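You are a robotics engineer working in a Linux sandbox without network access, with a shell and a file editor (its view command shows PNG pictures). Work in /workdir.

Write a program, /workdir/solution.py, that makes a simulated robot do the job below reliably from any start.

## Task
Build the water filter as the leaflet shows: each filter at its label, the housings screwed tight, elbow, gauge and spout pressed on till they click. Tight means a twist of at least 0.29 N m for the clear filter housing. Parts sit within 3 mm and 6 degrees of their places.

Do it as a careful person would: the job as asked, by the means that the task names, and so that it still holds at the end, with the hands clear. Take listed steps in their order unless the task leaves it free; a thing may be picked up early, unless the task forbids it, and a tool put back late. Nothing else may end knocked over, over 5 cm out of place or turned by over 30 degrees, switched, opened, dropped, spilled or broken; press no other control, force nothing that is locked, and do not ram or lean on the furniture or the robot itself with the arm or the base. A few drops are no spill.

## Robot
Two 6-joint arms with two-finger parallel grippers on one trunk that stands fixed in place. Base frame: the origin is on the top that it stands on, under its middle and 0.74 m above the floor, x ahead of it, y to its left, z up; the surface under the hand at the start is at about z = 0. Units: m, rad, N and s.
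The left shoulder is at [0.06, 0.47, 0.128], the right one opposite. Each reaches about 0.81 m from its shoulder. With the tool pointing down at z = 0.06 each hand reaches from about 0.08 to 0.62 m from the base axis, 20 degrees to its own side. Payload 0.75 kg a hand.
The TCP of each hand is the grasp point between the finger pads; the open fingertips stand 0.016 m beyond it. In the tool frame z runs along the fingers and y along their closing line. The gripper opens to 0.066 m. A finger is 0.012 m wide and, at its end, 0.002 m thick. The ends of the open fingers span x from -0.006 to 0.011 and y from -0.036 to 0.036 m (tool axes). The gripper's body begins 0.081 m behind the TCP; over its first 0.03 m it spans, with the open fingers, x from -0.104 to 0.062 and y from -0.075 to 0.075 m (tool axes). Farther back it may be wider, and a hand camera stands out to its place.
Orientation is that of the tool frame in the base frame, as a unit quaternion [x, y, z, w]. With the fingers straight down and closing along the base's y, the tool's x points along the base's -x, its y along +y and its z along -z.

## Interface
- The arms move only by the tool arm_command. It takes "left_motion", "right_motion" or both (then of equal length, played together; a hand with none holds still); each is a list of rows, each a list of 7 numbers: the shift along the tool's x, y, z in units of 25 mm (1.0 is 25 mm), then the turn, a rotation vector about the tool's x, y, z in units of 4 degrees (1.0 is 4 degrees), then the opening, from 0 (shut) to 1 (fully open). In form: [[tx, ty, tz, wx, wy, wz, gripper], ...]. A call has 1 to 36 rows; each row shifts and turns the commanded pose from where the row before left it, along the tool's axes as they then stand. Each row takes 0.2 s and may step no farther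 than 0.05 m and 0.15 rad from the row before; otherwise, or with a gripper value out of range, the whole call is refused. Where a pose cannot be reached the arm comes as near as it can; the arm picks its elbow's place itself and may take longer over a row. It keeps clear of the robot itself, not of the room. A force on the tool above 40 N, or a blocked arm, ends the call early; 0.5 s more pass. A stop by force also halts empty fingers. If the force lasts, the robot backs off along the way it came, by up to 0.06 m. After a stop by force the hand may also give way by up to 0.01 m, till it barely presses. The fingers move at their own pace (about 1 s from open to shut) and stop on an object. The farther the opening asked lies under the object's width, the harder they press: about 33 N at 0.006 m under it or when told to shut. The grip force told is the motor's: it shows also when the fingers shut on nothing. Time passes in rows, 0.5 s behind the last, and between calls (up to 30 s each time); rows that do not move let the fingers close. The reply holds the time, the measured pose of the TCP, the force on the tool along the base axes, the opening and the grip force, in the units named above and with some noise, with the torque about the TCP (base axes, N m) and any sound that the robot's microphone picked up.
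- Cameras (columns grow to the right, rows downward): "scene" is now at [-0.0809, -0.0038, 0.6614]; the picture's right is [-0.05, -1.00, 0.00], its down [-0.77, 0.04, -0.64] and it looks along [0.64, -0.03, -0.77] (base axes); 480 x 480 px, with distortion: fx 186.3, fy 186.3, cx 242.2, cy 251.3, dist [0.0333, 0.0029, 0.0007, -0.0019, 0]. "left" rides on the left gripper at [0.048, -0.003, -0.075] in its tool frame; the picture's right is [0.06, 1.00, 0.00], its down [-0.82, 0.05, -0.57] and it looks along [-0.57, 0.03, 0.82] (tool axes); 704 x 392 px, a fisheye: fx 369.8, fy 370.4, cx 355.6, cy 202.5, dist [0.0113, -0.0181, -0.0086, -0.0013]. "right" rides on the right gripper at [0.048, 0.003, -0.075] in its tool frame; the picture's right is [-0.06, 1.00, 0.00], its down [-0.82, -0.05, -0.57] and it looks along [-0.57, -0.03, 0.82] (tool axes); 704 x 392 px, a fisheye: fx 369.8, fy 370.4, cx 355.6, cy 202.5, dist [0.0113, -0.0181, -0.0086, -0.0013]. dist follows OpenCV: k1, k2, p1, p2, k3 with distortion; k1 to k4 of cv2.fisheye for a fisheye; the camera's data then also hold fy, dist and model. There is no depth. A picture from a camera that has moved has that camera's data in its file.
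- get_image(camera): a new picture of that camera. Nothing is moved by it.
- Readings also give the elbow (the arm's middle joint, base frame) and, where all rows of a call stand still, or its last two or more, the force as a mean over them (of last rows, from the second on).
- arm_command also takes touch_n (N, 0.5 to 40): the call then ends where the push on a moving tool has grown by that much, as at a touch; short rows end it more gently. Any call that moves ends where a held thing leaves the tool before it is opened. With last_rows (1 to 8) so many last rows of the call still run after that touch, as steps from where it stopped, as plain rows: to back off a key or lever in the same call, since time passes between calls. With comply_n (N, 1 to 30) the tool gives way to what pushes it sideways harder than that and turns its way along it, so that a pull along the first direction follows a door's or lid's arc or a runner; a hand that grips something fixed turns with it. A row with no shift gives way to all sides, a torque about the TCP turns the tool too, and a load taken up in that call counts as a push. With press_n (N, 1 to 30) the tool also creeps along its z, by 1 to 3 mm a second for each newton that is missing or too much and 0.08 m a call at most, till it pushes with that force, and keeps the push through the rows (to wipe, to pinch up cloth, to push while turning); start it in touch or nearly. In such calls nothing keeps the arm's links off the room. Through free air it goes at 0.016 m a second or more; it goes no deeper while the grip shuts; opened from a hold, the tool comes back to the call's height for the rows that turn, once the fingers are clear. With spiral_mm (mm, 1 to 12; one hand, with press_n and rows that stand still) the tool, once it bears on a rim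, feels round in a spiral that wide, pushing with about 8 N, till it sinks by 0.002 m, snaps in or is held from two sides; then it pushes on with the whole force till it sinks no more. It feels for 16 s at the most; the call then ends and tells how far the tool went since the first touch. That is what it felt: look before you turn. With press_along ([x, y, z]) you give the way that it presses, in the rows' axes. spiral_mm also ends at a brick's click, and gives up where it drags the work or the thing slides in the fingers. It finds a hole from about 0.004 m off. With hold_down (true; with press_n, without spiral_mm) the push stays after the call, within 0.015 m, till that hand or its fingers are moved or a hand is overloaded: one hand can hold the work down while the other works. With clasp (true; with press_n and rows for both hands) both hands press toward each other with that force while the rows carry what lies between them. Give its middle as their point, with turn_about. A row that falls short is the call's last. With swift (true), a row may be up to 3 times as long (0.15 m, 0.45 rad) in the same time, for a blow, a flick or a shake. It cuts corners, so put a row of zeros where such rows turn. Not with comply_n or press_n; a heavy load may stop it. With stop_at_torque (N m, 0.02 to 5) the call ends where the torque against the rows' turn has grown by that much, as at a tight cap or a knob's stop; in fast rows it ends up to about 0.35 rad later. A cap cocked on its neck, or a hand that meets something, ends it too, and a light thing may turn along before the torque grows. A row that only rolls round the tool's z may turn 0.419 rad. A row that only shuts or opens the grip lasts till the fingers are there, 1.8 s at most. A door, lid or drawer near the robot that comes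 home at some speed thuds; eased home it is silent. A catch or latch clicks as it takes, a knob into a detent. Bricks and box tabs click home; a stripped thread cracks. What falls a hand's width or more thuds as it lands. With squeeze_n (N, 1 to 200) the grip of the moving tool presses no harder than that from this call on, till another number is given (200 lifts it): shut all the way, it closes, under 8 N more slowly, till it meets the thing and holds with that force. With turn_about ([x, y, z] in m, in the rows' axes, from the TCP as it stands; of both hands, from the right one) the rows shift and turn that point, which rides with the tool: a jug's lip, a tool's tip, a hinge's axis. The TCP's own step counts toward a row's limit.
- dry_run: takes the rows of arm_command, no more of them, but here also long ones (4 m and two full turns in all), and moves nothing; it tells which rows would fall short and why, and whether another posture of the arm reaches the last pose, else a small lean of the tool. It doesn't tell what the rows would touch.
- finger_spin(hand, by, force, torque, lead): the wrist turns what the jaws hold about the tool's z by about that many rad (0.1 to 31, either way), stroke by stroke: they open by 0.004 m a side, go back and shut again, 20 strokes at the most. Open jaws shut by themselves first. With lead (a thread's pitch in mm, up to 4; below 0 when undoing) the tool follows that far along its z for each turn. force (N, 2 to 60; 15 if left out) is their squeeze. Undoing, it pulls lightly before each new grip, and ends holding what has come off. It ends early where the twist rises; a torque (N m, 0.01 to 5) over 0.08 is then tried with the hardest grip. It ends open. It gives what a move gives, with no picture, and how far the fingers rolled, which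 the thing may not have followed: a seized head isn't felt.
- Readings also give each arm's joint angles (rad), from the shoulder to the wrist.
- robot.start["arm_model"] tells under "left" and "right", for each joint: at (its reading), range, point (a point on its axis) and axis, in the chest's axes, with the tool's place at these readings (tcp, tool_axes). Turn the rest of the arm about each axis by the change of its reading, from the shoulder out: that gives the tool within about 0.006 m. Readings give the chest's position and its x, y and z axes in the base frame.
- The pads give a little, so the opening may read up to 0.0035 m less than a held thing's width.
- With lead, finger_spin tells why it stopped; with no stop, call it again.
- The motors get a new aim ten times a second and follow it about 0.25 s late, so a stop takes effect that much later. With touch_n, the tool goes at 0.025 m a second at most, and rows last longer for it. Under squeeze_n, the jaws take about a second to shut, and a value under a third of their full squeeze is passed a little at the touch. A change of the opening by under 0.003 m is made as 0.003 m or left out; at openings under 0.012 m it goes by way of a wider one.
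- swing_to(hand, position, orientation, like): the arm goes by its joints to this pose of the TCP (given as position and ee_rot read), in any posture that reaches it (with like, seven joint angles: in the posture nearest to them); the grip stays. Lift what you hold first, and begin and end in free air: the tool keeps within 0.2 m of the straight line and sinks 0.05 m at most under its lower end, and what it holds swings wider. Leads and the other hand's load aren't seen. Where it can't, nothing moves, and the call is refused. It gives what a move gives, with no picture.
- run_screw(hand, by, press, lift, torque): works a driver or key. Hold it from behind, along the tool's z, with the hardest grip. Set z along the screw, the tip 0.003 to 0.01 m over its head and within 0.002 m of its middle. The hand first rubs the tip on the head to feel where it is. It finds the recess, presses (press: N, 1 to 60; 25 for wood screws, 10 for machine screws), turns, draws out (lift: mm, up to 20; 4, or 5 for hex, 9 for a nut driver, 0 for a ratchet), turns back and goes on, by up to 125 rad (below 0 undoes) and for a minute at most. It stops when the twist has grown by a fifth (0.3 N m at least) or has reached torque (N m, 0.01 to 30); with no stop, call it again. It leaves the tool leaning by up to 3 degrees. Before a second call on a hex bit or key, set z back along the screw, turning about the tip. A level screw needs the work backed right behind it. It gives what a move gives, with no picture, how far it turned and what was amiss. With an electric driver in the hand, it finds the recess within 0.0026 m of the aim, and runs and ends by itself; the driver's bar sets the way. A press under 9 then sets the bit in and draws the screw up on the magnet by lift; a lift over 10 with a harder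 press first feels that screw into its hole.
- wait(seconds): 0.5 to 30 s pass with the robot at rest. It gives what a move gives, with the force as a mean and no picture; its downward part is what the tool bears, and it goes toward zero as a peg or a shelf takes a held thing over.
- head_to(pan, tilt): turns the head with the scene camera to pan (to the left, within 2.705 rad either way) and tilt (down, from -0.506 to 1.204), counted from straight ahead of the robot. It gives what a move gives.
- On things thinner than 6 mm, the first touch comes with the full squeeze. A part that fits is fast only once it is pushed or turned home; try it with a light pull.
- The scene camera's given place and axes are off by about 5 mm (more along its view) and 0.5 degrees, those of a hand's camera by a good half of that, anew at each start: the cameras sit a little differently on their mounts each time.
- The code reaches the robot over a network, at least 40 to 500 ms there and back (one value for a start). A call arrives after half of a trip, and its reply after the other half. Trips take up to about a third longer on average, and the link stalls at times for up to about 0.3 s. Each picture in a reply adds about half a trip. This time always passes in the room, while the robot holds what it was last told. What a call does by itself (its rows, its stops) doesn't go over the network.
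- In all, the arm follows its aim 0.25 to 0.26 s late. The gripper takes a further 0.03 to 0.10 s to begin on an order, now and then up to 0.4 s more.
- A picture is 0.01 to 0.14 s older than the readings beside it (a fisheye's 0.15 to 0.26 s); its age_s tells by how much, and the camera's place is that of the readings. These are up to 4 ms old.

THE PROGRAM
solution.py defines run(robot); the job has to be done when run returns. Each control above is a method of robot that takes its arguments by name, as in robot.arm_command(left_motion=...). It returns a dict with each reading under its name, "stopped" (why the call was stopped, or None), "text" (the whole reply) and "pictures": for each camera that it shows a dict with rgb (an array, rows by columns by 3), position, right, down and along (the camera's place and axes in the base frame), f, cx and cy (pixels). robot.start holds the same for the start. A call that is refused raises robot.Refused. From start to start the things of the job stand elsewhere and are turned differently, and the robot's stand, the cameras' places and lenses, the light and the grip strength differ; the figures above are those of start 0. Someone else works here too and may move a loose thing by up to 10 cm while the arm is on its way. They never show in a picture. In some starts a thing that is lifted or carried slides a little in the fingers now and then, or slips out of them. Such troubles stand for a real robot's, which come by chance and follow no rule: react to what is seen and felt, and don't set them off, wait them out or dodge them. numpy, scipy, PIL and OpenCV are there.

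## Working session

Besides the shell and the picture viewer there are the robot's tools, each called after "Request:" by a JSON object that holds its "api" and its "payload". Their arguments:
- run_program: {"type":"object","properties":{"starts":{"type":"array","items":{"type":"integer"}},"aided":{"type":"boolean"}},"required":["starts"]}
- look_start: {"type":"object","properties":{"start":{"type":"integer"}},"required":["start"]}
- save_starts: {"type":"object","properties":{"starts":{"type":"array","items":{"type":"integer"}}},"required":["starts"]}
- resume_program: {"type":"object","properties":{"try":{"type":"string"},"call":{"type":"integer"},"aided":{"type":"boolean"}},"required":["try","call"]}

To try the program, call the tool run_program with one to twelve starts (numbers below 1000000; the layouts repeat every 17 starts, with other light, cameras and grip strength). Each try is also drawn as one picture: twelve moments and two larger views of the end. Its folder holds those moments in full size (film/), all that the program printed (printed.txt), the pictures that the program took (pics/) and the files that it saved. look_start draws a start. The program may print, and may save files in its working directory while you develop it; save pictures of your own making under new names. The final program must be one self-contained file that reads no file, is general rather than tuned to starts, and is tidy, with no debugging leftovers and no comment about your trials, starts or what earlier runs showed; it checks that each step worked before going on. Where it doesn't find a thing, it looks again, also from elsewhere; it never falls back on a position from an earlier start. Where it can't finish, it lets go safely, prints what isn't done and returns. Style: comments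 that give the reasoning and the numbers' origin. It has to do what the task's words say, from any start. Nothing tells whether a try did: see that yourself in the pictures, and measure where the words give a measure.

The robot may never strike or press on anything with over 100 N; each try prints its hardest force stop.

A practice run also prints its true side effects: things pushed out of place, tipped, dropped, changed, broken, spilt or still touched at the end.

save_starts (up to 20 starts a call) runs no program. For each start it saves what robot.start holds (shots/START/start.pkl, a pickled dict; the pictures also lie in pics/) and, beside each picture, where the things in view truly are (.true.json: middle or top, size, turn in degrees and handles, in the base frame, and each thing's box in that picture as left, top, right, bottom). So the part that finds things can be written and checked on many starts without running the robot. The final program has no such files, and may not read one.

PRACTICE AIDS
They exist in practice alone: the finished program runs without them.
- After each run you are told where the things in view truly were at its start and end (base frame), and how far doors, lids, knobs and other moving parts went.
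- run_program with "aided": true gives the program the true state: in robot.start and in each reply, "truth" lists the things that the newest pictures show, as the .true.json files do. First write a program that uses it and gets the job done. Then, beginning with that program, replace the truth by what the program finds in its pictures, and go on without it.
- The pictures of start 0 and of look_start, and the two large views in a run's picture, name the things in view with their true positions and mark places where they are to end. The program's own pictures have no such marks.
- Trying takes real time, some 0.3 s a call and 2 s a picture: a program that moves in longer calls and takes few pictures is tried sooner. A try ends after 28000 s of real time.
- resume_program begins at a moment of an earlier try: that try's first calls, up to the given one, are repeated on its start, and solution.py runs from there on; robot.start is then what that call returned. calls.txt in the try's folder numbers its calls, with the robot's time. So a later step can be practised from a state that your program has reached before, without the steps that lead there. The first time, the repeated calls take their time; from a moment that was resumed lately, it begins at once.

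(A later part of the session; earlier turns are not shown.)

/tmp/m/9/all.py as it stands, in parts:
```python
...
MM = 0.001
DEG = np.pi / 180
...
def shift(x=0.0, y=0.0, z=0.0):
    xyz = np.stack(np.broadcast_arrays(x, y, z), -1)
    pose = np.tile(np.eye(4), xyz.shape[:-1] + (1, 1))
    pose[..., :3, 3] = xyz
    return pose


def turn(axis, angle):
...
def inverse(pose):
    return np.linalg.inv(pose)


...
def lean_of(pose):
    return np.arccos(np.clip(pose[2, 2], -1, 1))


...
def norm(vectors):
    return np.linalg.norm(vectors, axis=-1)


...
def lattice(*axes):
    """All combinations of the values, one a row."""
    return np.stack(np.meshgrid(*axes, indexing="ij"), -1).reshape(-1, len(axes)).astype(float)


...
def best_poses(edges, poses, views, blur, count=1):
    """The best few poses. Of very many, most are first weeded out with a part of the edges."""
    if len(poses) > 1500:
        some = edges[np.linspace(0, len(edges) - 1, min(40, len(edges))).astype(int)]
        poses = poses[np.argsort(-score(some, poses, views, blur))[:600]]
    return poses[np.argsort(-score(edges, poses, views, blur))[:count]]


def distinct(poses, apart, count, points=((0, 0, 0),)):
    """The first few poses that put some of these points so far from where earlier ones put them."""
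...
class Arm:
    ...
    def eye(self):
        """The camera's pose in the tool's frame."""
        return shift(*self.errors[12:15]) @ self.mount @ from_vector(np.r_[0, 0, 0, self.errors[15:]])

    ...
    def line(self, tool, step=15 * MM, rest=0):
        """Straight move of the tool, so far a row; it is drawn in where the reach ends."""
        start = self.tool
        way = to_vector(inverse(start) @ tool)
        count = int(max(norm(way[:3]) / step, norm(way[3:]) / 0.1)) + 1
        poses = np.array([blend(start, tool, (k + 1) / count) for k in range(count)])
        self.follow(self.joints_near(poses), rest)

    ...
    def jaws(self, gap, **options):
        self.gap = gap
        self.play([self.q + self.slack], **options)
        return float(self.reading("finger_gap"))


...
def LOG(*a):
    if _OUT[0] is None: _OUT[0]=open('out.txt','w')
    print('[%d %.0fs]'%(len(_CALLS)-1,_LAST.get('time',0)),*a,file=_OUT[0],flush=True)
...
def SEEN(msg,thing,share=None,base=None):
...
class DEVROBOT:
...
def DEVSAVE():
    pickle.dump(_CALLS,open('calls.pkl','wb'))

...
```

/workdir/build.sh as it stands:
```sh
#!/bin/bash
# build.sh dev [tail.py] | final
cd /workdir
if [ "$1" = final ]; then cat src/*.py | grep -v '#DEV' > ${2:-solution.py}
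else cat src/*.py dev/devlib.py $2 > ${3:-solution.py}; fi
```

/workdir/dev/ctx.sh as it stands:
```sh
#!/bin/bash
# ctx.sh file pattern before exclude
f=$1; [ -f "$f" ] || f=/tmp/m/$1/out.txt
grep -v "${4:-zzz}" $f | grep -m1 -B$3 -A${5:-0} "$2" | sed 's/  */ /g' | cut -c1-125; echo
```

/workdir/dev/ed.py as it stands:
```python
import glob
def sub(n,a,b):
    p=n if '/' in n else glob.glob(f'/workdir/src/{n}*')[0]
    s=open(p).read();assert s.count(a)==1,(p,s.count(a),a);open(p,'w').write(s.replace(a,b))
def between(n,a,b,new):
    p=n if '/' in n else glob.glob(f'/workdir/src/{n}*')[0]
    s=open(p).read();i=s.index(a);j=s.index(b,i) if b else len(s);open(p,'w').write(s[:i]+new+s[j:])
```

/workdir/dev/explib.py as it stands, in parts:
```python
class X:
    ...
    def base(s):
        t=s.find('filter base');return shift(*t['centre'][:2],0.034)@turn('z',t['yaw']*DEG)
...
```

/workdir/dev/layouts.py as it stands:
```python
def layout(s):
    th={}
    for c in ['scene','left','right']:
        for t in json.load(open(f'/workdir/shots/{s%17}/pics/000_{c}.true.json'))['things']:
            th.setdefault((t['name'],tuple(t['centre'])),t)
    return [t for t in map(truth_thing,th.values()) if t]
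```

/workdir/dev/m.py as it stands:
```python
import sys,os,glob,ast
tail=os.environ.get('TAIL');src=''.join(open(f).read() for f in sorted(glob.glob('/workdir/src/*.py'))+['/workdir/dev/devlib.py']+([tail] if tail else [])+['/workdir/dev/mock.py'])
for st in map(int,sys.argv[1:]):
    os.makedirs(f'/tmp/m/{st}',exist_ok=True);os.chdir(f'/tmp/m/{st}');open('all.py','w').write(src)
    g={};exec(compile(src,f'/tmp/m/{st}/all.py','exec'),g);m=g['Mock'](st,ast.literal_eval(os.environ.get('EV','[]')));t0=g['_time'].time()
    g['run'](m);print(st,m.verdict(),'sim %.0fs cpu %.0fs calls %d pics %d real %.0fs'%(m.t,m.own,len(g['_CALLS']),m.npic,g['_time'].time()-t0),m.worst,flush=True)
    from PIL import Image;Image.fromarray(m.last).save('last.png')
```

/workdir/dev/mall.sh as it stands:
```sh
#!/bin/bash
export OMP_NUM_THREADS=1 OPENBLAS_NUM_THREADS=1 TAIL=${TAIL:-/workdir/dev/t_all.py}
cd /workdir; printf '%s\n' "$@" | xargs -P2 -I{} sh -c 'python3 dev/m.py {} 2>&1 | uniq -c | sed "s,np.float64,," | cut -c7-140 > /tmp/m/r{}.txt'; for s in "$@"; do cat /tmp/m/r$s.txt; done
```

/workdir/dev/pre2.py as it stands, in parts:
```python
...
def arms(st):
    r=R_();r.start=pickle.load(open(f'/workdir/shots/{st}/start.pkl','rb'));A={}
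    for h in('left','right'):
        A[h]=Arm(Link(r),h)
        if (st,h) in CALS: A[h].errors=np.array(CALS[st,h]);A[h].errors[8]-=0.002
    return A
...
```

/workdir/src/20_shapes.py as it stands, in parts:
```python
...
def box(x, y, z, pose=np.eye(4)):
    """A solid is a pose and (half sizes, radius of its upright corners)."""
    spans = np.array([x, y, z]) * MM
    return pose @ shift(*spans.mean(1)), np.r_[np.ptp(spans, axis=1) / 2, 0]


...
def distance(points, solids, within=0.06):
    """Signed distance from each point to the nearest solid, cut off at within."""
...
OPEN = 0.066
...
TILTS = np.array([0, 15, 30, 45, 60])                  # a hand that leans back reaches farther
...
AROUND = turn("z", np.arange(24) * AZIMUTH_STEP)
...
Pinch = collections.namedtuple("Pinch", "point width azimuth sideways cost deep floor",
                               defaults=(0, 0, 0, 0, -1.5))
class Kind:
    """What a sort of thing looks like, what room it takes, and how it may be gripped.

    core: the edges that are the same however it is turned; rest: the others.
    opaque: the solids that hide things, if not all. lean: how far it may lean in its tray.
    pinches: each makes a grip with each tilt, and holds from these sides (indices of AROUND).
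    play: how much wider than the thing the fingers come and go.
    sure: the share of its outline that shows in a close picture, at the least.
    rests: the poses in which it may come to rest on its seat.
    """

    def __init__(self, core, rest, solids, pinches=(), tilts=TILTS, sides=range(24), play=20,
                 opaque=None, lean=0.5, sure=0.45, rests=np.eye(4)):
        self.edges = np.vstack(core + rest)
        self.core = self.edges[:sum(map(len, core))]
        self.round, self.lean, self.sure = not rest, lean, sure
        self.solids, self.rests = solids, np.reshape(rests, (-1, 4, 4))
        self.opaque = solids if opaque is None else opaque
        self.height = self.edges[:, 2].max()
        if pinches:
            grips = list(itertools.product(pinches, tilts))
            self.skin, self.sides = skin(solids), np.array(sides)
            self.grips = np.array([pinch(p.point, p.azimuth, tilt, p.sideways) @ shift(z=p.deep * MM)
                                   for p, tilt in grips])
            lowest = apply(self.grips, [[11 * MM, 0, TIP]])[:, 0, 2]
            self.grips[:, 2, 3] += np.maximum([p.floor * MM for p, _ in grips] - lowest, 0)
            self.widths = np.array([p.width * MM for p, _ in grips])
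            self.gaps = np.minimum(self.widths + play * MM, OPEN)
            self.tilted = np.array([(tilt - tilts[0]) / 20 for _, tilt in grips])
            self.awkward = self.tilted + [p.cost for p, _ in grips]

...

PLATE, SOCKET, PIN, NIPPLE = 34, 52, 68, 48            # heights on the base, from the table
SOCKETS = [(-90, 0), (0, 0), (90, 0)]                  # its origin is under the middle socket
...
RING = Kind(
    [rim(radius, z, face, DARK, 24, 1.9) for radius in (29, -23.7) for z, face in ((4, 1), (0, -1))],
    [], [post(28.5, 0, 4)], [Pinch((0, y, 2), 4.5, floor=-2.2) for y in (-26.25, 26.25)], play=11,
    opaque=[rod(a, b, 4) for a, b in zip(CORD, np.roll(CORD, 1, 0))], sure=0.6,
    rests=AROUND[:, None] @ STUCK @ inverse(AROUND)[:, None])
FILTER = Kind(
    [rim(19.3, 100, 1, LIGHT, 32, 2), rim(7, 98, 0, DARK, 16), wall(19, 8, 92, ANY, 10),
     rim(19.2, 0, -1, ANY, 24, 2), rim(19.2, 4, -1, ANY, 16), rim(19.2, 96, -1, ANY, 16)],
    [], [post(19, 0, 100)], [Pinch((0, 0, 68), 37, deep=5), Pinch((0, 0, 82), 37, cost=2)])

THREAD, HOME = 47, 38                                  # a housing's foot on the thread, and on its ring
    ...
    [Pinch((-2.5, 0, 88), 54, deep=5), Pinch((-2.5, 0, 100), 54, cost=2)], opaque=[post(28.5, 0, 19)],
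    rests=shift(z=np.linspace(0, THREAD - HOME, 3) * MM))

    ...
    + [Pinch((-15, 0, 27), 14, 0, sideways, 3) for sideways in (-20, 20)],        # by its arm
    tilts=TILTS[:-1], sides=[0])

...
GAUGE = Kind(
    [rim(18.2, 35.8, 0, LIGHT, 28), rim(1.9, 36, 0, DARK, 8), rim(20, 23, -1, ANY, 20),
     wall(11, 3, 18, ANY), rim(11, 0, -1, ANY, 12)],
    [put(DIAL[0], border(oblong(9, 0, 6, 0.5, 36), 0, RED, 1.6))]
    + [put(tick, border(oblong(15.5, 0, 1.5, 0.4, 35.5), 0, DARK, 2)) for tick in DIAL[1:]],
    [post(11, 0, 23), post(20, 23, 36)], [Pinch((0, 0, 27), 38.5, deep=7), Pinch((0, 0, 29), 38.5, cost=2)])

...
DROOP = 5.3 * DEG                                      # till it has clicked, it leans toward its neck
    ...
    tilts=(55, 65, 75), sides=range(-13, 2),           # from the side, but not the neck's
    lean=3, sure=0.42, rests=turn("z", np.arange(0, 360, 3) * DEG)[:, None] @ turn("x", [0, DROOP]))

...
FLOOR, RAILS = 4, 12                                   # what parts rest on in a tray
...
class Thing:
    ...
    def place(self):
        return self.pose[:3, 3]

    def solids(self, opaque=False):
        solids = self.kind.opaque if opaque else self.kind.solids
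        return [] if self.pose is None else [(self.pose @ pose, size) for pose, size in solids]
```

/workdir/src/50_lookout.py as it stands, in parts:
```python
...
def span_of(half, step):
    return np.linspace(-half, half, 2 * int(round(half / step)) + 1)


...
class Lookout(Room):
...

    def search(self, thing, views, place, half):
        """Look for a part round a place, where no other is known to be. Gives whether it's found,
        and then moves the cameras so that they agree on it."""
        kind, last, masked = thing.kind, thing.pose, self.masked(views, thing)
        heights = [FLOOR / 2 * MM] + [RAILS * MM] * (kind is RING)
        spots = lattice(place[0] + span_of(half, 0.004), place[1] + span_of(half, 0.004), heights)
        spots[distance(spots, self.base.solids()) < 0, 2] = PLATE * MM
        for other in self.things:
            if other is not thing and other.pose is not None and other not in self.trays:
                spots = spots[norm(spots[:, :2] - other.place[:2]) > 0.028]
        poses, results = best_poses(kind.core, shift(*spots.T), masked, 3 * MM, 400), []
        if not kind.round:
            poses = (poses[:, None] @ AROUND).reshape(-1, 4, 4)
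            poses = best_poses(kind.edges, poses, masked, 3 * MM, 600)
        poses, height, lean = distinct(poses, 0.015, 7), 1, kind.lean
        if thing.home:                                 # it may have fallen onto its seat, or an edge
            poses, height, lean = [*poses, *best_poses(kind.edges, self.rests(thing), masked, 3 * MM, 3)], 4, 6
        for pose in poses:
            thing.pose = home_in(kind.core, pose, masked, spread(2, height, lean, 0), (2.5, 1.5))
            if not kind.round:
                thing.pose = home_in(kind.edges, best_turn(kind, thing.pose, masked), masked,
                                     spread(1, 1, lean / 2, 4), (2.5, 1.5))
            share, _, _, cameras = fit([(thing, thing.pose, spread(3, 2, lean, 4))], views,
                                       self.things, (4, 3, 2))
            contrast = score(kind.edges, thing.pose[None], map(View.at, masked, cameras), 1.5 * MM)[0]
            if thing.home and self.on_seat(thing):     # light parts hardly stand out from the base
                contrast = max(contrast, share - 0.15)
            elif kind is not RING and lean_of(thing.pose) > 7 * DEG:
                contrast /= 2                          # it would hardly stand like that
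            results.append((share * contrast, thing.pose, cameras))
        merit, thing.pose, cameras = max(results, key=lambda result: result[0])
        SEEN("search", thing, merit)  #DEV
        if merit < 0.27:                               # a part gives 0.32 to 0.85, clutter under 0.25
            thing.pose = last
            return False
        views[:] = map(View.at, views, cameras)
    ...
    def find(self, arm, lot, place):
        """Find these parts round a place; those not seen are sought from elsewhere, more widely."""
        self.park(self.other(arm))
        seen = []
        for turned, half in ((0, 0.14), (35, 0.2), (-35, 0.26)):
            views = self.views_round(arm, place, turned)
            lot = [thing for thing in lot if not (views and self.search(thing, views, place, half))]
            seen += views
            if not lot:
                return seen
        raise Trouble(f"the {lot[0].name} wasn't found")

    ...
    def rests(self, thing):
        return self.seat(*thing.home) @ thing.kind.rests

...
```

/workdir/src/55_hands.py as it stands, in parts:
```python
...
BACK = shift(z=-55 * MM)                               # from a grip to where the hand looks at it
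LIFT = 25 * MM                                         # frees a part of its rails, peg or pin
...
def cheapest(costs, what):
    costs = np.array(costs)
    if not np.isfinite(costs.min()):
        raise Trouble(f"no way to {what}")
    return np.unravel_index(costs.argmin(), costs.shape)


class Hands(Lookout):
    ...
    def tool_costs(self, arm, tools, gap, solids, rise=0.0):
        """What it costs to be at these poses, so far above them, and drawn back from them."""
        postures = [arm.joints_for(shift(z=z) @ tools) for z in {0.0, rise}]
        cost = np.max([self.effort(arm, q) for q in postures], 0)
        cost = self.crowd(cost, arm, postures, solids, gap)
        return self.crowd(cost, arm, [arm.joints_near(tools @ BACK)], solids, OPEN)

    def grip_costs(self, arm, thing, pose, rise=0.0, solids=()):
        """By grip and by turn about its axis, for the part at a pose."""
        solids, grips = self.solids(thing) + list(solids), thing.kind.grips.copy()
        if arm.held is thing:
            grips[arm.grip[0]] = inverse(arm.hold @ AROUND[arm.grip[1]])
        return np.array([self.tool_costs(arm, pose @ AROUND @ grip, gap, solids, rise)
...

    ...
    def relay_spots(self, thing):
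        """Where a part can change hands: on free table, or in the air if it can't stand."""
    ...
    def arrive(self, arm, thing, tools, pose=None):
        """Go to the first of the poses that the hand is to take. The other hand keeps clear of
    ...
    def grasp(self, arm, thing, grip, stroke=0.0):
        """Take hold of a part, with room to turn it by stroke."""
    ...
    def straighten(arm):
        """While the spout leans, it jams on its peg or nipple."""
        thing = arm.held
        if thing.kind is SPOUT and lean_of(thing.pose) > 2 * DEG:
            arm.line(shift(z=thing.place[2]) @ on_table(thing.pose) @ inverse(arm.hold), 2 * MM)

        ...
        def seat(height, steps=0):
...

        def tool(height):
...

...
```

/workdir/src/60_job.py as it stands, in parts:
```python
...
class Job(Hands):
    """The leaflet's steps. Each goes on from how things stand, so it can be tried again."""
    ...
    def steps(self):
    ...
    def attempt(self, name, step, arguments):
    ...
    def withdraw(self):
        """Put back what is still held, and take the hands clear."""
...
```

```bash
cd /workdir; ls runs | cut -d_ -f1 | uniq -c | tr -s ' \n' ' '; echo; grep -H "left the tool\|thud" runs/*/out.txt | grep '>>' | cut -c1-220; cat dev/h2.py; for r in 012 013 014 015 016 017 018 019 020 021 022; do echo $r; python3 dev/h2.py $r 2>/dev/null | cut -c1-150; done
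```

```text
 1 002 1 003 1 004 3 005 1 006 1 007 1 008 1 009 1 010 1 011 1 012 1 013 1 014 1 015 1 016 3 017 12 018 4 019 12 020 10 021 8 022 6 023 
runs/019_start3/out.txt:[426 595s]   >> arm_command {} ['stopped in row 1 (left hand): the held thing left the tool; the commanded pose is now the measured one'] 
runs/020_start19/out.txt:[538 745s]   >> arm_command {'squeeze_n': 34} ['stopped in row 3 (right hand): the held thing left the tool; the commanded pose is now the measured one'] 
runs/020_start19/out.txt:[557 771s]   >> arm_command {'squeeze_n': 14} ['stopped in row 9 (right hand): the held thing left the tool; the commanded pose is now the measured one'] 
runs/020_start21/out.txt:[841 1193s]   >> arm_command {} ['stopped in row 3 (left hand): the held thing left the tool; the commanded pose is now the measured one'] 
runs/020_start30/out.txt:[153 246s]   >> arm_command {} ['heard: thud'] 
runs/020_start33/out.txt:[428 644s]   >> arm_command {} ['stopped in row 5 (left hand): the held thing left the tool; the commanded pose is now the measured one'] 
# jumps of things that no hand is near
exec(open('/workdir/dev/pre2.py').read());np.set_printoptions(precision=0)
for d in sorted(glob.glob(f'/workdir/runs/{sys.argv[1]}_start*')):
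    st=int(d.split('start')[1]);C=pickle.load(open(d+'/calls.pkl','rb'));K=[[t.name,t.pose,0] for t in layout(st)];S={}
    for i,c in enumerate(C):
        if not isinstance(c[2],dict): continue
        S.update(c[2]);H=np.array([S[h+'_position'] for h in('left','right')])
        for t in map(truth_thing,c[2].get('truth',[])):
            if not t: continue
            k=min([k for k in K if k[0]==t.name] or [None],key=lambda k:norm(k[1][:3,3]-t.place) if k else 0)
            if not k: continue
            dd=(t.pose-k[1])[:3,3];held=distance(H,t.solids()).min()<0.02
            if norm(dd)>0.012:
                if not held and (t.place[2]<0.025 or t.tilt>25): print(st,'calls',k[2],i,'t %.0f'%S['time'],t.name,'from',k[1][:3,3]/MM,'by',dd/MM,'turn %.0f'%(wrap(yaw_of(t.pose)-yaw_of(k[1]))/DEG),'tilt',t.tilt,'hands',norm(H-k[1][:3,3])/MM)
                K.append([t.name,t.pose,i])
            else: k[2]=i
012
013
014
015
016
017
018
019
3 calls 728 729 t 1177 gauge from [ 302. -428.    4.] by [22. 54.  0.] turn 1 tilt 0 hands [587.  78.]
020
19 calls 537 538 t 745 base from [298. -42.   0.] by [2. 8. 9.] turn 0 tilt 12 hands [310. 172.]
19 calls 581 582 t 803 elbow from [ 291. -383.    4.] by [43. 47.  0.] turn -14 tilt 0 hands [525.  86.]
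19 calls 583 584 t 806 elbow from [ 334. -336.    4.] by [25. 26.  0.] turn 0 tilt 0 hands [848. 104.]
19 calls 692 693 t 945 grey tray from [ 385. -330.    0.] by [ 1. -3. 13.] turn -1 tilt 7 hands [541. 127.]
21 calls 838 839 t 1190 ring from [292.  12.  54.] by [ 0. -9. -8.] turn 23 tilt 26 hands [ 18. 159.]
21 calls 1695 1696 t 2640 spout from [ 143. -128.   79.] by [20. -7. -7.] turn 7 tilt 26 hands [169.  76.]
21 calls 1696 1739 t 2742 spout from [ 163. -135.   71.] by [ 82. 137.  46.] turn -141 tilt 115 hands [655. 105.]
22 calls 660 661 t 1205 spout from [ 387. -364.   27.] by [ 42. 274.  80.] turn -144 tilt 29 hands [402. 260.]
29 calls 119 132 t 192 ring from [285.  -4.  63.] by [  2.  15. -17.] turn -3 tilt 26 hands [ 79. 213.]
30 calls 131 153 t 246 ring from [350.  14.  71.] by [ -3.   1. -25.] turn 6 tilt 26 hands [ 83. 196.]
33 calls 425 428 t 644 housing from [442. 379.   4.] by [-7. 17.  0.] turn 2 tilt 0 hands [243. 568.]
021
24 calls 111 147 t 257 ring from [203. -72.  57.] by [-25.  21.  -6.] turn 38 tilt 39 hands [160.  76.]
29 calls 307 308 t 435 spout from [102.  50.  51.] by [-48. -27. -28.] turn 47 tilt 89 hands [279. 104.]
29 calls 308 309 t 437 spout from [54. 23. 23.] by [ 5.  8. -8.] turn 11 tilt 93 hands [310. 179.]
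29 calls 223 326 t 474 ring from [127. -15. 231.] by [-17.  19.   4.] turn 44 tilt 28 hands [ 50. 496.]
022
17 calls 225 226 t 313 ring from [ 215. -137.   57.] by [  3.   4. -11.] turn 0 tilt 26 hands [ 37. 101.]
21 calls 187 188 t 320 ring from [224. -44.  58.] by [ -5.  -3. -12.] turn 3 tilt 27 hands [ 43. 113.]
24 calls 213 214 t 355 ring from [382. -37.  62.] by [ -6.   1. -16.] turn -2 tilt 27 hands [ 31. 145.]
25 calls 127 128 t 181 ring from [275. 115.  62.] by [ -4.   1. -16.] turn 2 tilt 26 hands [29. 99.]
25 calls 218 219 t 274 ring from [349. 166.  58.] by [ -6.   1. -12.] turn -4 tilt 26 hands [ 33. 214.]
26 calls 216 217 t 297 ring from [277. 106.  63.] by [ -6.   1. -17.] turn 2 tilt 26 hands [ 37. 109.]
27 calls 231 232 t 371 ring from [254.  70.  58.] by [  2.   5. -12.] turn 3 tilt 27 hands [ 26. 217.]
27 calls 389 390 t 622 spout from [ 414. -365.   22.] by [ 7. -6. 19.] turn 43 tilt 89 hands [603. 139.]
29 calls 199 200 t 274 ring from [198.  41.  58.] by [  2.  -4. -12.] turn 3 tilt 27 hands [ 40. 214.]
```

```bash
cd /workdir; dev/ctx.sh runs/019_start3/out.txt "left the tool" 6 "creep\|register" 8 | cut -c1-170; echo; dev/ctx.sh runs/020_start33/out.txt "left the tool" 6 "creep\|register" 8 | cut -c1-170; python3 - <<'E'
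import pickle
for d,a,b,n in(('019_start3',421,428,'housing'),('020_start33',423,430,'housing')):
    C=pickle.load(open(f'runs/{d}/calls.pkl','rb'))
    for i in range(a,b):
        c=C[i];print(i,c[0],[(k,len(v)) for k,v in c[1].items() if 'motion' in k],c[2].get('time'),c[2].get('left_position'),c[2].get('left_finger_gap'),[(t['centre'],t['tilt']) for t in c[2].get('truth',[]) if n in t['name']])
E
```

```text
[409 567s] STEP housing 2 0
[409 567s] plan housing left grip 2 1 turn 1 [2.2 inf]
[411 572s] inspect 1 housing 0.79 at [216.9 346.4 4.5] lean 0.1 ERR [-1.1 -0. 0.5]
[416 579s] gripped gap 53.8 29.7 [ 0.4 -1. 0.4]
[417 581s] face right [20. 20. 1.2] cost 12.5
[421 588s] inspect 2 onbase housing 0.41 at [ 2.1 0.4 175.5] lean 1.0 ERR [ 0.3 0.4 26.5]
[426 595s] >> arm_command {} ['stopped in row 1 (left hand): the held thing left the tool; the commanded pose is now the meas
[426 595s] TROUBLE the left arm was stopped: stopped in row 1 (left hand): the held thing left the tool; the commanded pose i
[426 595s] STEP housing 2 1
[431 605s] face right [340. 68. 1.] cost 11.3
[433 608s] face right [60. 68. 1.] cost 10.4
[435 612s] face right [140. 68. 1.] cost 11.5
[437 616s] search housing 0.14 at [349.7 2.9 1.8] lean 0.2 ERR [ 31.1 39.9 -45.2]
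[437 616s] face right [ 0. 68. 1.] cost 10.6
[439 624s] face right [100. 68. 1.] cost 10.7


[419 627s] check housing [ 0.1 -0.6 -0. ] lean 0.6
[419 627s] STEP housing 3 0
[419 627s] plan housing left grip 2 1 turn 22 [2.4 inf]
[421 632s] inspect 1 housing 0.80 at [442.3 385.7 4.5] lean 0.4 ERR [-1.7 -0.5 0.5]
[425 638s] gripped gap 53.8 33.0 [-1. 0.4 1.3]
[426 640s] face right [60. 32. 1.] cost 10.3
[428 644s] >> arm_command {} ['stopped in row 5 (left hand): the held thing left the tool; the commanded pose is now the meas
[428 644s] TROUBLE the left arm stopped in row 5 (left hand): the held thing left the tool; the commanded pose is now the mea
[428 644s] STEP housing 3 1
[433 652s] face left [80. 68. 1.] cost 0.4
[435 656s] face left [340. 68. 1.] cost 0.4
[437 661s] face left [240. 68. 1.] cost 0.6
[439 666s] search housing 0.55 at [437.2 396.6 3.5] lean 0.3 ERR [ 0.3 -0.6 -0.5]
[439 666s] plan housing left grip 3 13 turn 5 [ 4. inf]
[441 670s] inspect 1 housing 0.88 at [438.2 398.1 3.9] lean 0.1 ERR [ 1.3 1. -0.1]

421 get_image [] None None None [([0.319, -0.038, 0.21], 0), ([0.321, 0.054, 0.099], 0), ([0.397, 0.345, 0.065], 0)]
422 arm_command [('left_motion', 5)] 590.3 [0.3172, -0.0275, 0.2622] 0.0536 [([0.319, -0.036, 0.185], 1), ([0.321, 0.054, 0.099], 0), ([0.397, 0.345, 0.065], 0)]
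423 arm_command [('left_motion', 2)] 591.4 [0.3171, -0.0264, 0.2687] 0.0536 [([0.319, -0.035, 0.191], 1), ([0.321, 0.054, 0.099], 0), ([0.397, 0.345, 0.065], 0)]
424 arm_command [('left_motion', 1)] 592.4 [0.3169, -0.0264, 0.274] 0.0536 [([0.319, -0.036, 0.196], 1), ([0.321, 0.054, 0.099], 0), ([0.397, 0.345, 0.065], 0)]
425 arm_command [('left_motion', 2)] 593.6 [0.3167, -0.027, 0.2709] 0.0536 [([0.319, -0.037, 0.193], 1), ([0.321, 0.054, 0.099], 0), ([0.397, 0.345, 0.065], 0)]
426 arm_command [('left_motion', 1)] 595.4 [0.3166, -0.0255, 0.2687] 0.0 [([0.319, -0.036, 0.108], 0), ([0.321, 0.054, 0.099], 0), ([0.397, 0.345, 0.065], 0)]
427 arm_command [('left_motion', 1)] 596.5 [0.3168, -0.027, 0.2696] 0.0099 [([0.319, -0.036, 0.108], 0), ([0.321, 0.054, 0.099], 0), ([0.397, 0.345, 0.065], 0)]
423 arm_command [('left_motion', 5)] 635.3 [0.4381, 0.3868, 0.1016] 0.0659 [([0.293, 0.029, 0.099], 0), ([0.214, 0.071, 0.099], 0), ([0.442, 0.385, 0.065], 0)]
424 arm_command [('left_motion', 1)] 636.2 [0.4383, 0.3873, 0.0985] 0.0659 [([0.293, 0.029, 0.099], 0), ([0.214, 0.071, 0.099], 0), ([0.442, 0.385, 0.065], 0)]
425 arm_command [('left_motion', 1)] 638.0 [0.4386, 0.3869, 0.0968] 0.0538 [([0.293, 0.029, 0.099], 0), ([0.214, 0.071, 0.099], 0), ([0.443, 0.385, 0.065], 0)]
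426 arm_command [('left_motion', 4)] 639.5 [0.4371, 0.3871, 0.1174] 0.0538 [([0.293, 0.029, 0.099], 0), ([0.214, 0.071, 0.099], 0), ([0.441, 0.386, 0.086], 1)]
427 arm_command [('right_motion', 5)] 641.3 [0.4373, 0.3869, 0.118] 0.0538 [([0.293, 0.029, 0.099], 0), ([0.214, 0.071, 0.099], 0), ([0.441, 0.385, 0.086], 1)]
428 arm_command [('left_motion', 18)] 643.8 [0.4527, 0.329, 0.242] 0.0 [([0.293, 0.029, 0.099], 0), ([0.214, 0.071, 0.099], 0), ([0.435, 0.396, 0.065], 0)]
429 arm_command [('left_motion', 1)] 644.9 [0.4527, 0.329, 0.242] 0.0099 [([0.293, 0.029, 0.099], 0), ([0.214, 0.071, 0.099], 0), ([0.435, 0.396, 0.065], 0)]
```

```bash
cd /workdir; python3 - <<'E'
exec(open('dev/ed.py').read())
sub('20','''    rests: the poses in which it may come to rest on its seat.
''','''    rests: the poses in which it may come to rest on its seat; fallen: those when it has fallen over.
''')
sub('20','''opaque=None, lean=0.5, sure=0.45, rests=np.eye(4)):''','''opaque=None, lean=0.5, sure=0.45, rests=np.eye(4), fallen=np.eye(4)):''')
sub('20','''        self.solids, self.rests = solids, np.reshape(rests, (-1, 4, 4))
        self.opaque = solids if opaque is None else opaque
''','''        self.rests, self.fallen = np.reshape(rests, (-1, 4, 4)), np.reshape(fallen, (-1, 4, 4))
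        self.solids, self.opaque = solids, solids if opaque is None else opaque
''')
sub('20','''PLATE, SOCKET, PIN, NIPPLE = ''','''def lying(radius, middle, axis, tilts):
    """A thing tipped about an axis by these angles (degrees), its middle radius over the ground (mm)."""
    return shift(z=radius * MM) @ turn(axis, np.multiply(tilts, DEG)) @ shift(z=-middle * MM)


PLATE, SOCKET, PIN, NIPPLE = ''')
sub('20','''Pinch((0, 0, 82), 37, cost=2)])''','''Pinch((0, 0, 82), 37, cost=2)],
    fallen=lying(19, 50, "y", 90))''')
sub('20','''THREAD - HOME, 3) * MM))''','''THREAD - HOME, 3) * MM), fallen=lying(28, 60, "y", 91))''')
sub('20','''tilts=TILTS[:-1], sides=[0])''','''tilts=TILTS[:-1], sides=[0], fallen=turn("y", -10 * DEG) @ lying(11, 18, "x", (-90, 90)))''')
sub('20','''Pinch((0, 0, 29), 38.5, cost=2)])''','''Pinch((0, 0, 29), 38.5, cost=2)],
    fallen=lying(19, 23, "y", (69, 90)))''')
sub('20','''turn("x", [0, DROOP]))''','''turn("x", [0, DROOP]),
    fallen=lying(7, 100, "y", (-92, 92)))''')
between('50','    def search(','        for pose in poses:\n            thing.pose = home_in','''    def candidates(self, thing, views, place, half, fallen):
        """The few poses round a place, where no other part is known to be, that look most like it."""
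        kind = thing.kind
        heights = [FLOOR / 2 * MM] + [RAILS * MM] * (kind is RING)
        spots = lattice(place[0] + span_of(half, 0.004), place[1] + span_of(half, 0.004), heights)
        spots[distance(spots, self.base.solids()) < 0, 2] = PLATE * MM
        for other in self.things:
            if other is not thing and other.pose is not None and other not in self.trays:
                spots = spots[norm(spots[:, :2] - other.place[:2]) > 0.028]
        if fallen:
            poses = shift(*spots[::2].T)[:, None, None] @ turn("z", span_of(np.pi, 0.13))[:, None] @ kind.fallen
        else:
            poses = best_poses(kind.core, shift(*spots.T), views, 3 * MM, 400)
            poses = poses if kind.round else poses[:, None] @ AROUND
        return distinct(best_poses(kind.edges, poses.reshape(-1, 4, 4), views, 3 * MM, 600), 0.015, 7)

    def search(self, thing, views, place, half, fallen):
        """Look for a part round a place. Gives whether it's found, and then moves the cameras
        so that they agree on it."""
        kind, last, masked = thing.kind, thing.pose, self.masked(views, thing)
        poses, height, lean = self.candidates(thing, masked, place, half, fallen), 1, kind.lean
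        if thing.home:                                 # it may have fallen onto its seat, or an edge
            poses, height, lean = [*poses, *best_poses(kind.edges, self.rests(thing), masked, 3 * MM, 3)], 4, 6
        results = []
''')
sub('50','''elif kind is not RING and lean_of(thing.pose) > 7 * DEG:''','''elif kind is not RING and 7 * DEG < lean_of(thing.pose) < 60 * DEG:''')
sub('50','''        """Find these parts round a place; those not seen are sought from elsewhere, more widely."""''','''        """Find these parts round a place. Those not seen are sought from elsewhere, more widely,
        and at last as lying on their side."""''')
sub('50','''        for turned, half in ((0, 0.14), (35, 0.2), (-35, 0.26)):''','''        for turned, half, fallen in ((0, 0.14, False), (35, 0.2, False), (-35, 0.26, False), (0, 0.18, True)):''')
sub('50','self.search(thing, views, place, half))','self.search(thing, views, place, half, fallen))')
sub('55','lean_of(thing.pose) > 2 * DEG:','2 * DEG < lean_of(thing.pose) < 20 * DEG:')
E
cat > dev/t_fall.py <<'E'
def topple(job,thing,spot):
    thing.home=spot,PLATE
    K=thing.kind;thing.kind=FILTER;spots=job.relay_spots(thing);thing.kind=K
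    arm=job.arms[int(thing.place[1]<0)];goal=shift(0.2+0.1*(K is GAUGE),np.sign(thing.place[1])*0.16)
    cand=lattice(np.arange(0.15,0.5,0.02),np.sign(thing.place[1])*np.arange(0.0,0.3,0.02),[0.02]);room=distance(cand,job.solids(thing)[1:]+[box((-140,140),(-110,110),(0,30),t.pose) for t in job.trays],0.2)
    goal=shift(*cand[room.argmax(),:2])
    c=job.grip_costs(arm,thing,thing.pose,LIFT)[:,K.sides]+K.awkward[:,None];g,s=cheapest(c,'x');job.grasp(arm,thing,(g,K.sides[s]));thing.stood=thing.pose;arm.line(shift(z=LIFT)@arm.tool,7*MM)
    P=(shift(z=0.035)@goal@AROUND[:,None]@turn('y',55*DEG)@AROUND).reshape(-1,4,4)@inverse(arm.hold)
    job.arrive(arm,thing,[P[job.tool_costs(arm,P,OPEN,job.solids()).argmin()]]);arm.held=None;arm.jaws(OPEN);arm.line(arm.tool@BACK,10*MM,5);job.astray.add(thing);SEEN('toppled',thing)
def run(robot):
    job=Job(DEVROBOT(robot));fails=0
    try:
        for k,step in enumerate(job.steps()):
            if k>2 and not step[0].startswith(PARTS): continue
            if k>5:
                try: topple(job,*step[2])
                except Trouble as t: LOG('no topple',t)
            if not job.attempt(*step):
                LOG('FAILED',step[0]);fails+=1
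                if k<3: break
                job.astray.clear();job.withdraw()
                if any(a.held for a in job.arms): break
            if k==1: LOG([a.errors*1000 for a in job.arms])
        job.withdraw();LOG('END',fails)
    except Exception: LOG(traceback.format_exc())
    finally: DEVSAVE()
TRIES=2
PARTS=('ring 1','filter 1','housing 1','elbow','gauge','spout')
E
grep -n "search\|def " dev/mock.py | head -50; dev/mall.sh 3 12
```

```text
5:def upright(pose): return shift(*pose[:3, 3]) @ turn("z", yaw_of(pose))
6:def looks(t):
25:    def __init__(s,st,events=()):
32:    def truth(s): return [{'name':t.name,'pose':t.pose.copy()} for t in s.T]
33:    def support(s,t,p):
45:    def drop(s,t):
49:    def row(s,a,row,opt):
53:        def block(depth):
115:    def enter(s): d=_time.process_time()-s.cpu;s.t+=d+0.25;s.own+=d
116:    def arm_command(s,left_motion=None,right_motion=None,**opt):
143:    def get_image(s,camera):
167:            def slab(k): m=-o[k]/d[k];w=z[k]/abs(d[k]);return m-w,m+w
178:    def verdict(s):
1 3 OK sim 1099s cpu 42s calls 651 pics 149 real 62s ((0.002), 'base')
1 ring 3: the fingers didn't close on the ring
1 12 OK sim 1052s cpu 41s calls 637 pics 161 real 62s ((0.002), 'base')
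```

```bash
cd /workdir; dev/ctx.sh /tmp/m/12/out.txt "TROUBLE" 12 "register" 2 | cut -c1-150; ./build.sh dev dev/t_fall.py; TAIL=/workdir/dev/t_fall.py timeout 300 dev/mall.sh 1; grep -n "Trace\|Error\|toppled\|no topple\|FAILED\|END" /tmp/m/1/out.txt | head -20
```

```text
[129 230s] creep [-0.2 0.1 19.4] sup 1.0 bend 0.95 [12.4 1.4]
[130 231s] creep [-0.5 -0.6 11.7] sup 1.0 bend 0.97 [11.9 1.9]
[131 232s] creep [-0.9 -1.4 4.3] sup 1.0 bend 0.99 [12.2 2.5]
[132 233s] creep [-1. -1.5 0.7] sup 5.6 bend 1.00 [13.4 4.2]
[137 238s] inspect 2 onbase ring 0.86 at [-0. 0.2 34. ] lean 0.3 ERR [-0. 0.2 -0. ]
[137 238s] check ring [-0. 0.2 -0. ] lean 0.3
[137 238s] STEP ring 3 0
[137 238s] plan ring left grip 5 16 turn 6 [ 4. inf]
[139 242s] inspect 1 ring 0.92 at [423.1 228.9 10.7] lean 0.3 ERR [ 0. -0.9 -1.3]
[142 247s] creep [ 0.4 -0.5 2. ] sup 1.0 bend 1.34 [10. 5.]
[143 247s] creep [ 0. -0.3 -1. ] sup 1.0 bend 1.34 [10.9 3.1]
[144 249s] gripped gap 0.0 0 [0 0 1]
[144 249s] TROUBLE the fingers didn't close on the ring
[144 249s] STEP ring 3 1
[147 254s] plan ring left grip 5 13 turn 16 [3.6 inf]

1 1 BAD ['ring', 'carbon', 'ring', 'resin', 'housing', 'housing'] sim 697s cpu 32s calls 377 pics 101 real 43s ((-0.0015), 'spout')
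121:[98 183s] toppled filter  at [171.1 -99.   38.5] lean 54.6 ERR [-1.  -0.1 38.5] sediment
158:[140 259s] toppled housing  at [171.1  19.1  40.7] lean 54.5 ERR [ 1.9  0.2 40.7]
245:[230 429s] toppled elbow  at [170.8 -98.6  40.2] lean 54.4 yaw 5.8 ERR [-0.3 -0.  40.2] -0.0
288:[279 516s] toppled gauge  at [171.8 -98.2  38.4] lean 54.4 yaw -14.7 ERR [-0.2 -0.3 38.4] 0.0
331:[329 609s] toppled spout  at [ 169.  -100.5   33.9] lean 54.9 yaw -144.5 ERR [ 0.8  1.2 33.9] -2.1
376:[376 697s] END 0
```

Request:
{"api": "run_program", "payload": {"starts": [35,37], "aided": true}}

```text
start 35: the program ran to its end; ended at 929 s after 492 calls; force stops 0; side effects: none; picture: runs/024_start35/film.png
truly, at the start (base frame, m): filter base middle [0.343, 0.017, 0.034], turned -69.0 degrees; sealing ring middle [0.288, 0.307, 0.014], turned -90.0 degrees; white sediment filter middle [0.386, -0.282, 0.054], turned -90.0 degrees; sealing ring middle [0.378, 0.307, 0.014], turned -90.0 degrees; black carbon filter middle [0.476, -0.283, 0.054], turned -90.0 degrees; sealing ring middle [0.468, 0.307, 0.014], turned -90.0 degrees; orange resin filter middle [0.326, -0.252, 0.054], turned 155.0 degrees; clear filter housing middle [0.288, 0.403, 0.065], turned -90.0 degrees; clear filter housing middle [0.378, 0.403, 0.065], turned -90.0 degrees; clear filter housing middle [0.468, 0.403, 0.065], turned -90.0 degrees; inlet elbow middle [0.291, -0.373, 0.022], turned -90.0 degrees; pressure gauge middle [0.356, -0.375, 0.022], turned -90.0 degrees; swan neck spout middle [0.483, -0.381, 0.098], turned 90.0 degrees; grey tray middle [0.386, -0.33, 0.01], turned -90.0 degrees; water filter leaflet middle [0.591, 0.009, 0.133], turned -90.0 degrees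; grey tray middle [0.378, 0.355, 0.007], turned -90.0 degrees
truly, at the end (base frame, m): filter base middle [0.343, 0.017, 0.034], turned -69.0 degrees; sealing ring middle [0.323, 0.106, 0.036], turned -120.0 degrees; white sediment filter middle [0.244, -0.132, 0.019], turned 99.0 degrees; sealing ring middle [0.378, 0.307, 0.014], turned -90.0 degrees; black carbon filter middle [0.477, -0.283, 0.054], turned -90.0 degrees; sealing ring middle [0.468, 0.307, 0.014], turned -90.0 degrees; orange resin filter middle [0.326, -0.252, 0.054], turned 155.0 degrees; clear filter housing middle [0.288, 0.403, 0.065], turned -90.0 degrees; clear filter housing middle [0.378, 0.403, 0.065], turned -90.0 degrees; clear filter housing middle [0.322, 0.106, 0.099], turned -20.0 degrees; inlet elbow middle [0.182, -0.08, 0.009], turned 169.0 degrees; pressure gauge middle [0.11, -0.21, 0.016], turned -158.0 degrees; swan neck spout middle [0.383, -0.149, 0.129], turned -70.0 degrees; grey tray middle [0.378, 0.355, 0.007], turned -90.0 degrees; grey tray middle [0.386, -0.33, 0.01], turned -90.0 degrees; folded teal t-shirt middle [0.184, 0.771, 0.03], turned -89.0 degrees
filter 1: the filter isn't where it should be
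filter 1: the filter wasn't found
elbow: the fingers met something on their way to the elbow
elbow: the fingers met something on their way to the elbow
gauge: the gauge wasn't found
gauge: the gauge isn't where it should be

start 37: the program ran to its end; ended at 716 s after 378 calls; force stops 0; side effects: none; picture: runs/024_start37/film.png
truly, at the start (base frame, m): filter base middle [0.307, -0.036, 0.034], turned -91.0 degrees; sealing ring middle [0.215, 0.251, 0.014], turned -91.0 degrees; white sediment filter middle [0.358, -0.384, 0.054], turned 99.0 degrees; sealing ring middle [0.305, 0.25, 0.014], turned -91.0 degrees; black carbon filter middle [0.417, -0.328, 0.054], turned -87.0 degrees; sealing ring middle [0.395, 0.249, 0.014], turned -91.0 degrees; orange resin filter middle [0.27, -0.324, 0.054], turned -73.0 degrees; clear filter housing middle [0.217, 0.347, 0.065], turned -91.0 degrees; clear filter housing middle [0.307, 0.346, 0.065], turned -91.0 degrees; clear filter housing middle [0.397, 0.345, 0.065], turned -91.0 degrees; inlet elbow middle [0.237, -0.431, 0.022], turned -87.0 degrees; pressure gauge middle [0.302, -0.428, 0.022], turned -87.0 degrees; swan neck spout middle [0.43, -0.426, 0.098], turned 93.0 degrees; water filter leaflet middle [0.567, 0.005, 0.133], turned -91.0 degrees; grey tray middle [0.306, 0.298, 0.007], turned -91.0 degrees; grey tray middle [0.33, -0.381, 0.01], turned -87.0 degrees
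truly, at the end (base frame, m): filter base middle [0.307, -0.036, 0.034], turned -91.0 degrees; sealing ring middle [0.215, 0.251, 0.014], turned -91.0 degrees; white sediment filter middle [0.143, -0.256, 0.019], turned -106.0 degrees; sealing ring middle [0.32, 0.055, 0.036], turned 179.0 degrees; black carbon filter middle [0.416, -0.328, 0.054], turned -87.0 degrees; sealing ring middle [0.395, 0.249, 0.014], turned -91.0 degrees; orange resin filter middle [0.27, -0.323, 0.054], turned -74.0 degrees; clear filter housing middle [0.217, 0.347, 0.065], turned -91.0 degrees; clear filter housing middle [0.32, 0.054, 0.099], turned -179.0 degrees; clear filter housing middle [0.397, 0.345, 0.065], turned -91.0 degrees; inlet elbow middle [0.132, -0.112, 0.009], turned -3.0 degrees; pressure gauge middle [0.072, -0.197, 0.018], turned -115.0 degrees; swan neck spout middle [0.16, 0.121, 0.008], turned -58.0 degrees; grey tray middle [0.329, -0.381, 0.01], turned -87.0 degrees; grey tray middle [0.306, 0.298, 0.007], turned -91.0 degrees; folded teal t-shirt middle [0.134, 0.721, 0.03], turned -89.0 degrees
filter 1: no way to carry the filter
filter 1: no way to carry the filter
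housing 1: the housing isn't where it should be
elbow: the right arm fell short
elbow: the right arm fell short
gauge: the gauge wasn't found
gauge: the gauge isn't where it should be
spout: the spout isn't where it should be
spout: the spout isn't where it should be
```

```bash
cd /workdir && ls && wc -l src/*.py && cat build.sh && ls runs | tail -8
```

```text
__pycache__
build.sh
dev
mkexp.sh
pics
runs
shots
solution.py
src
src_old
start0
summ.py
    86 src/10_geom.py
   303 src/20_shapes.py
   253 src/25_vision.py
   312 src/30_arm.py
   166 src/40_room.py
   375 src/50_lookout.py
   307 src/55_hands.py
   227 src/60_job.py
  2029 total
#!/bin/bash
# build.sh dev [tail.py] | final
cd /workdir
if [ "$1" = final ]; then cat src/*.py | grep -v '#DEV' > ${2:-solution.py}
else cat src/*.py dev/devlib.py $2 > ${3:-solution.py}; fi
023_start34
023_start38
023_start42
023_start43
023_start44
023_start49
024_start35
024_start37
```

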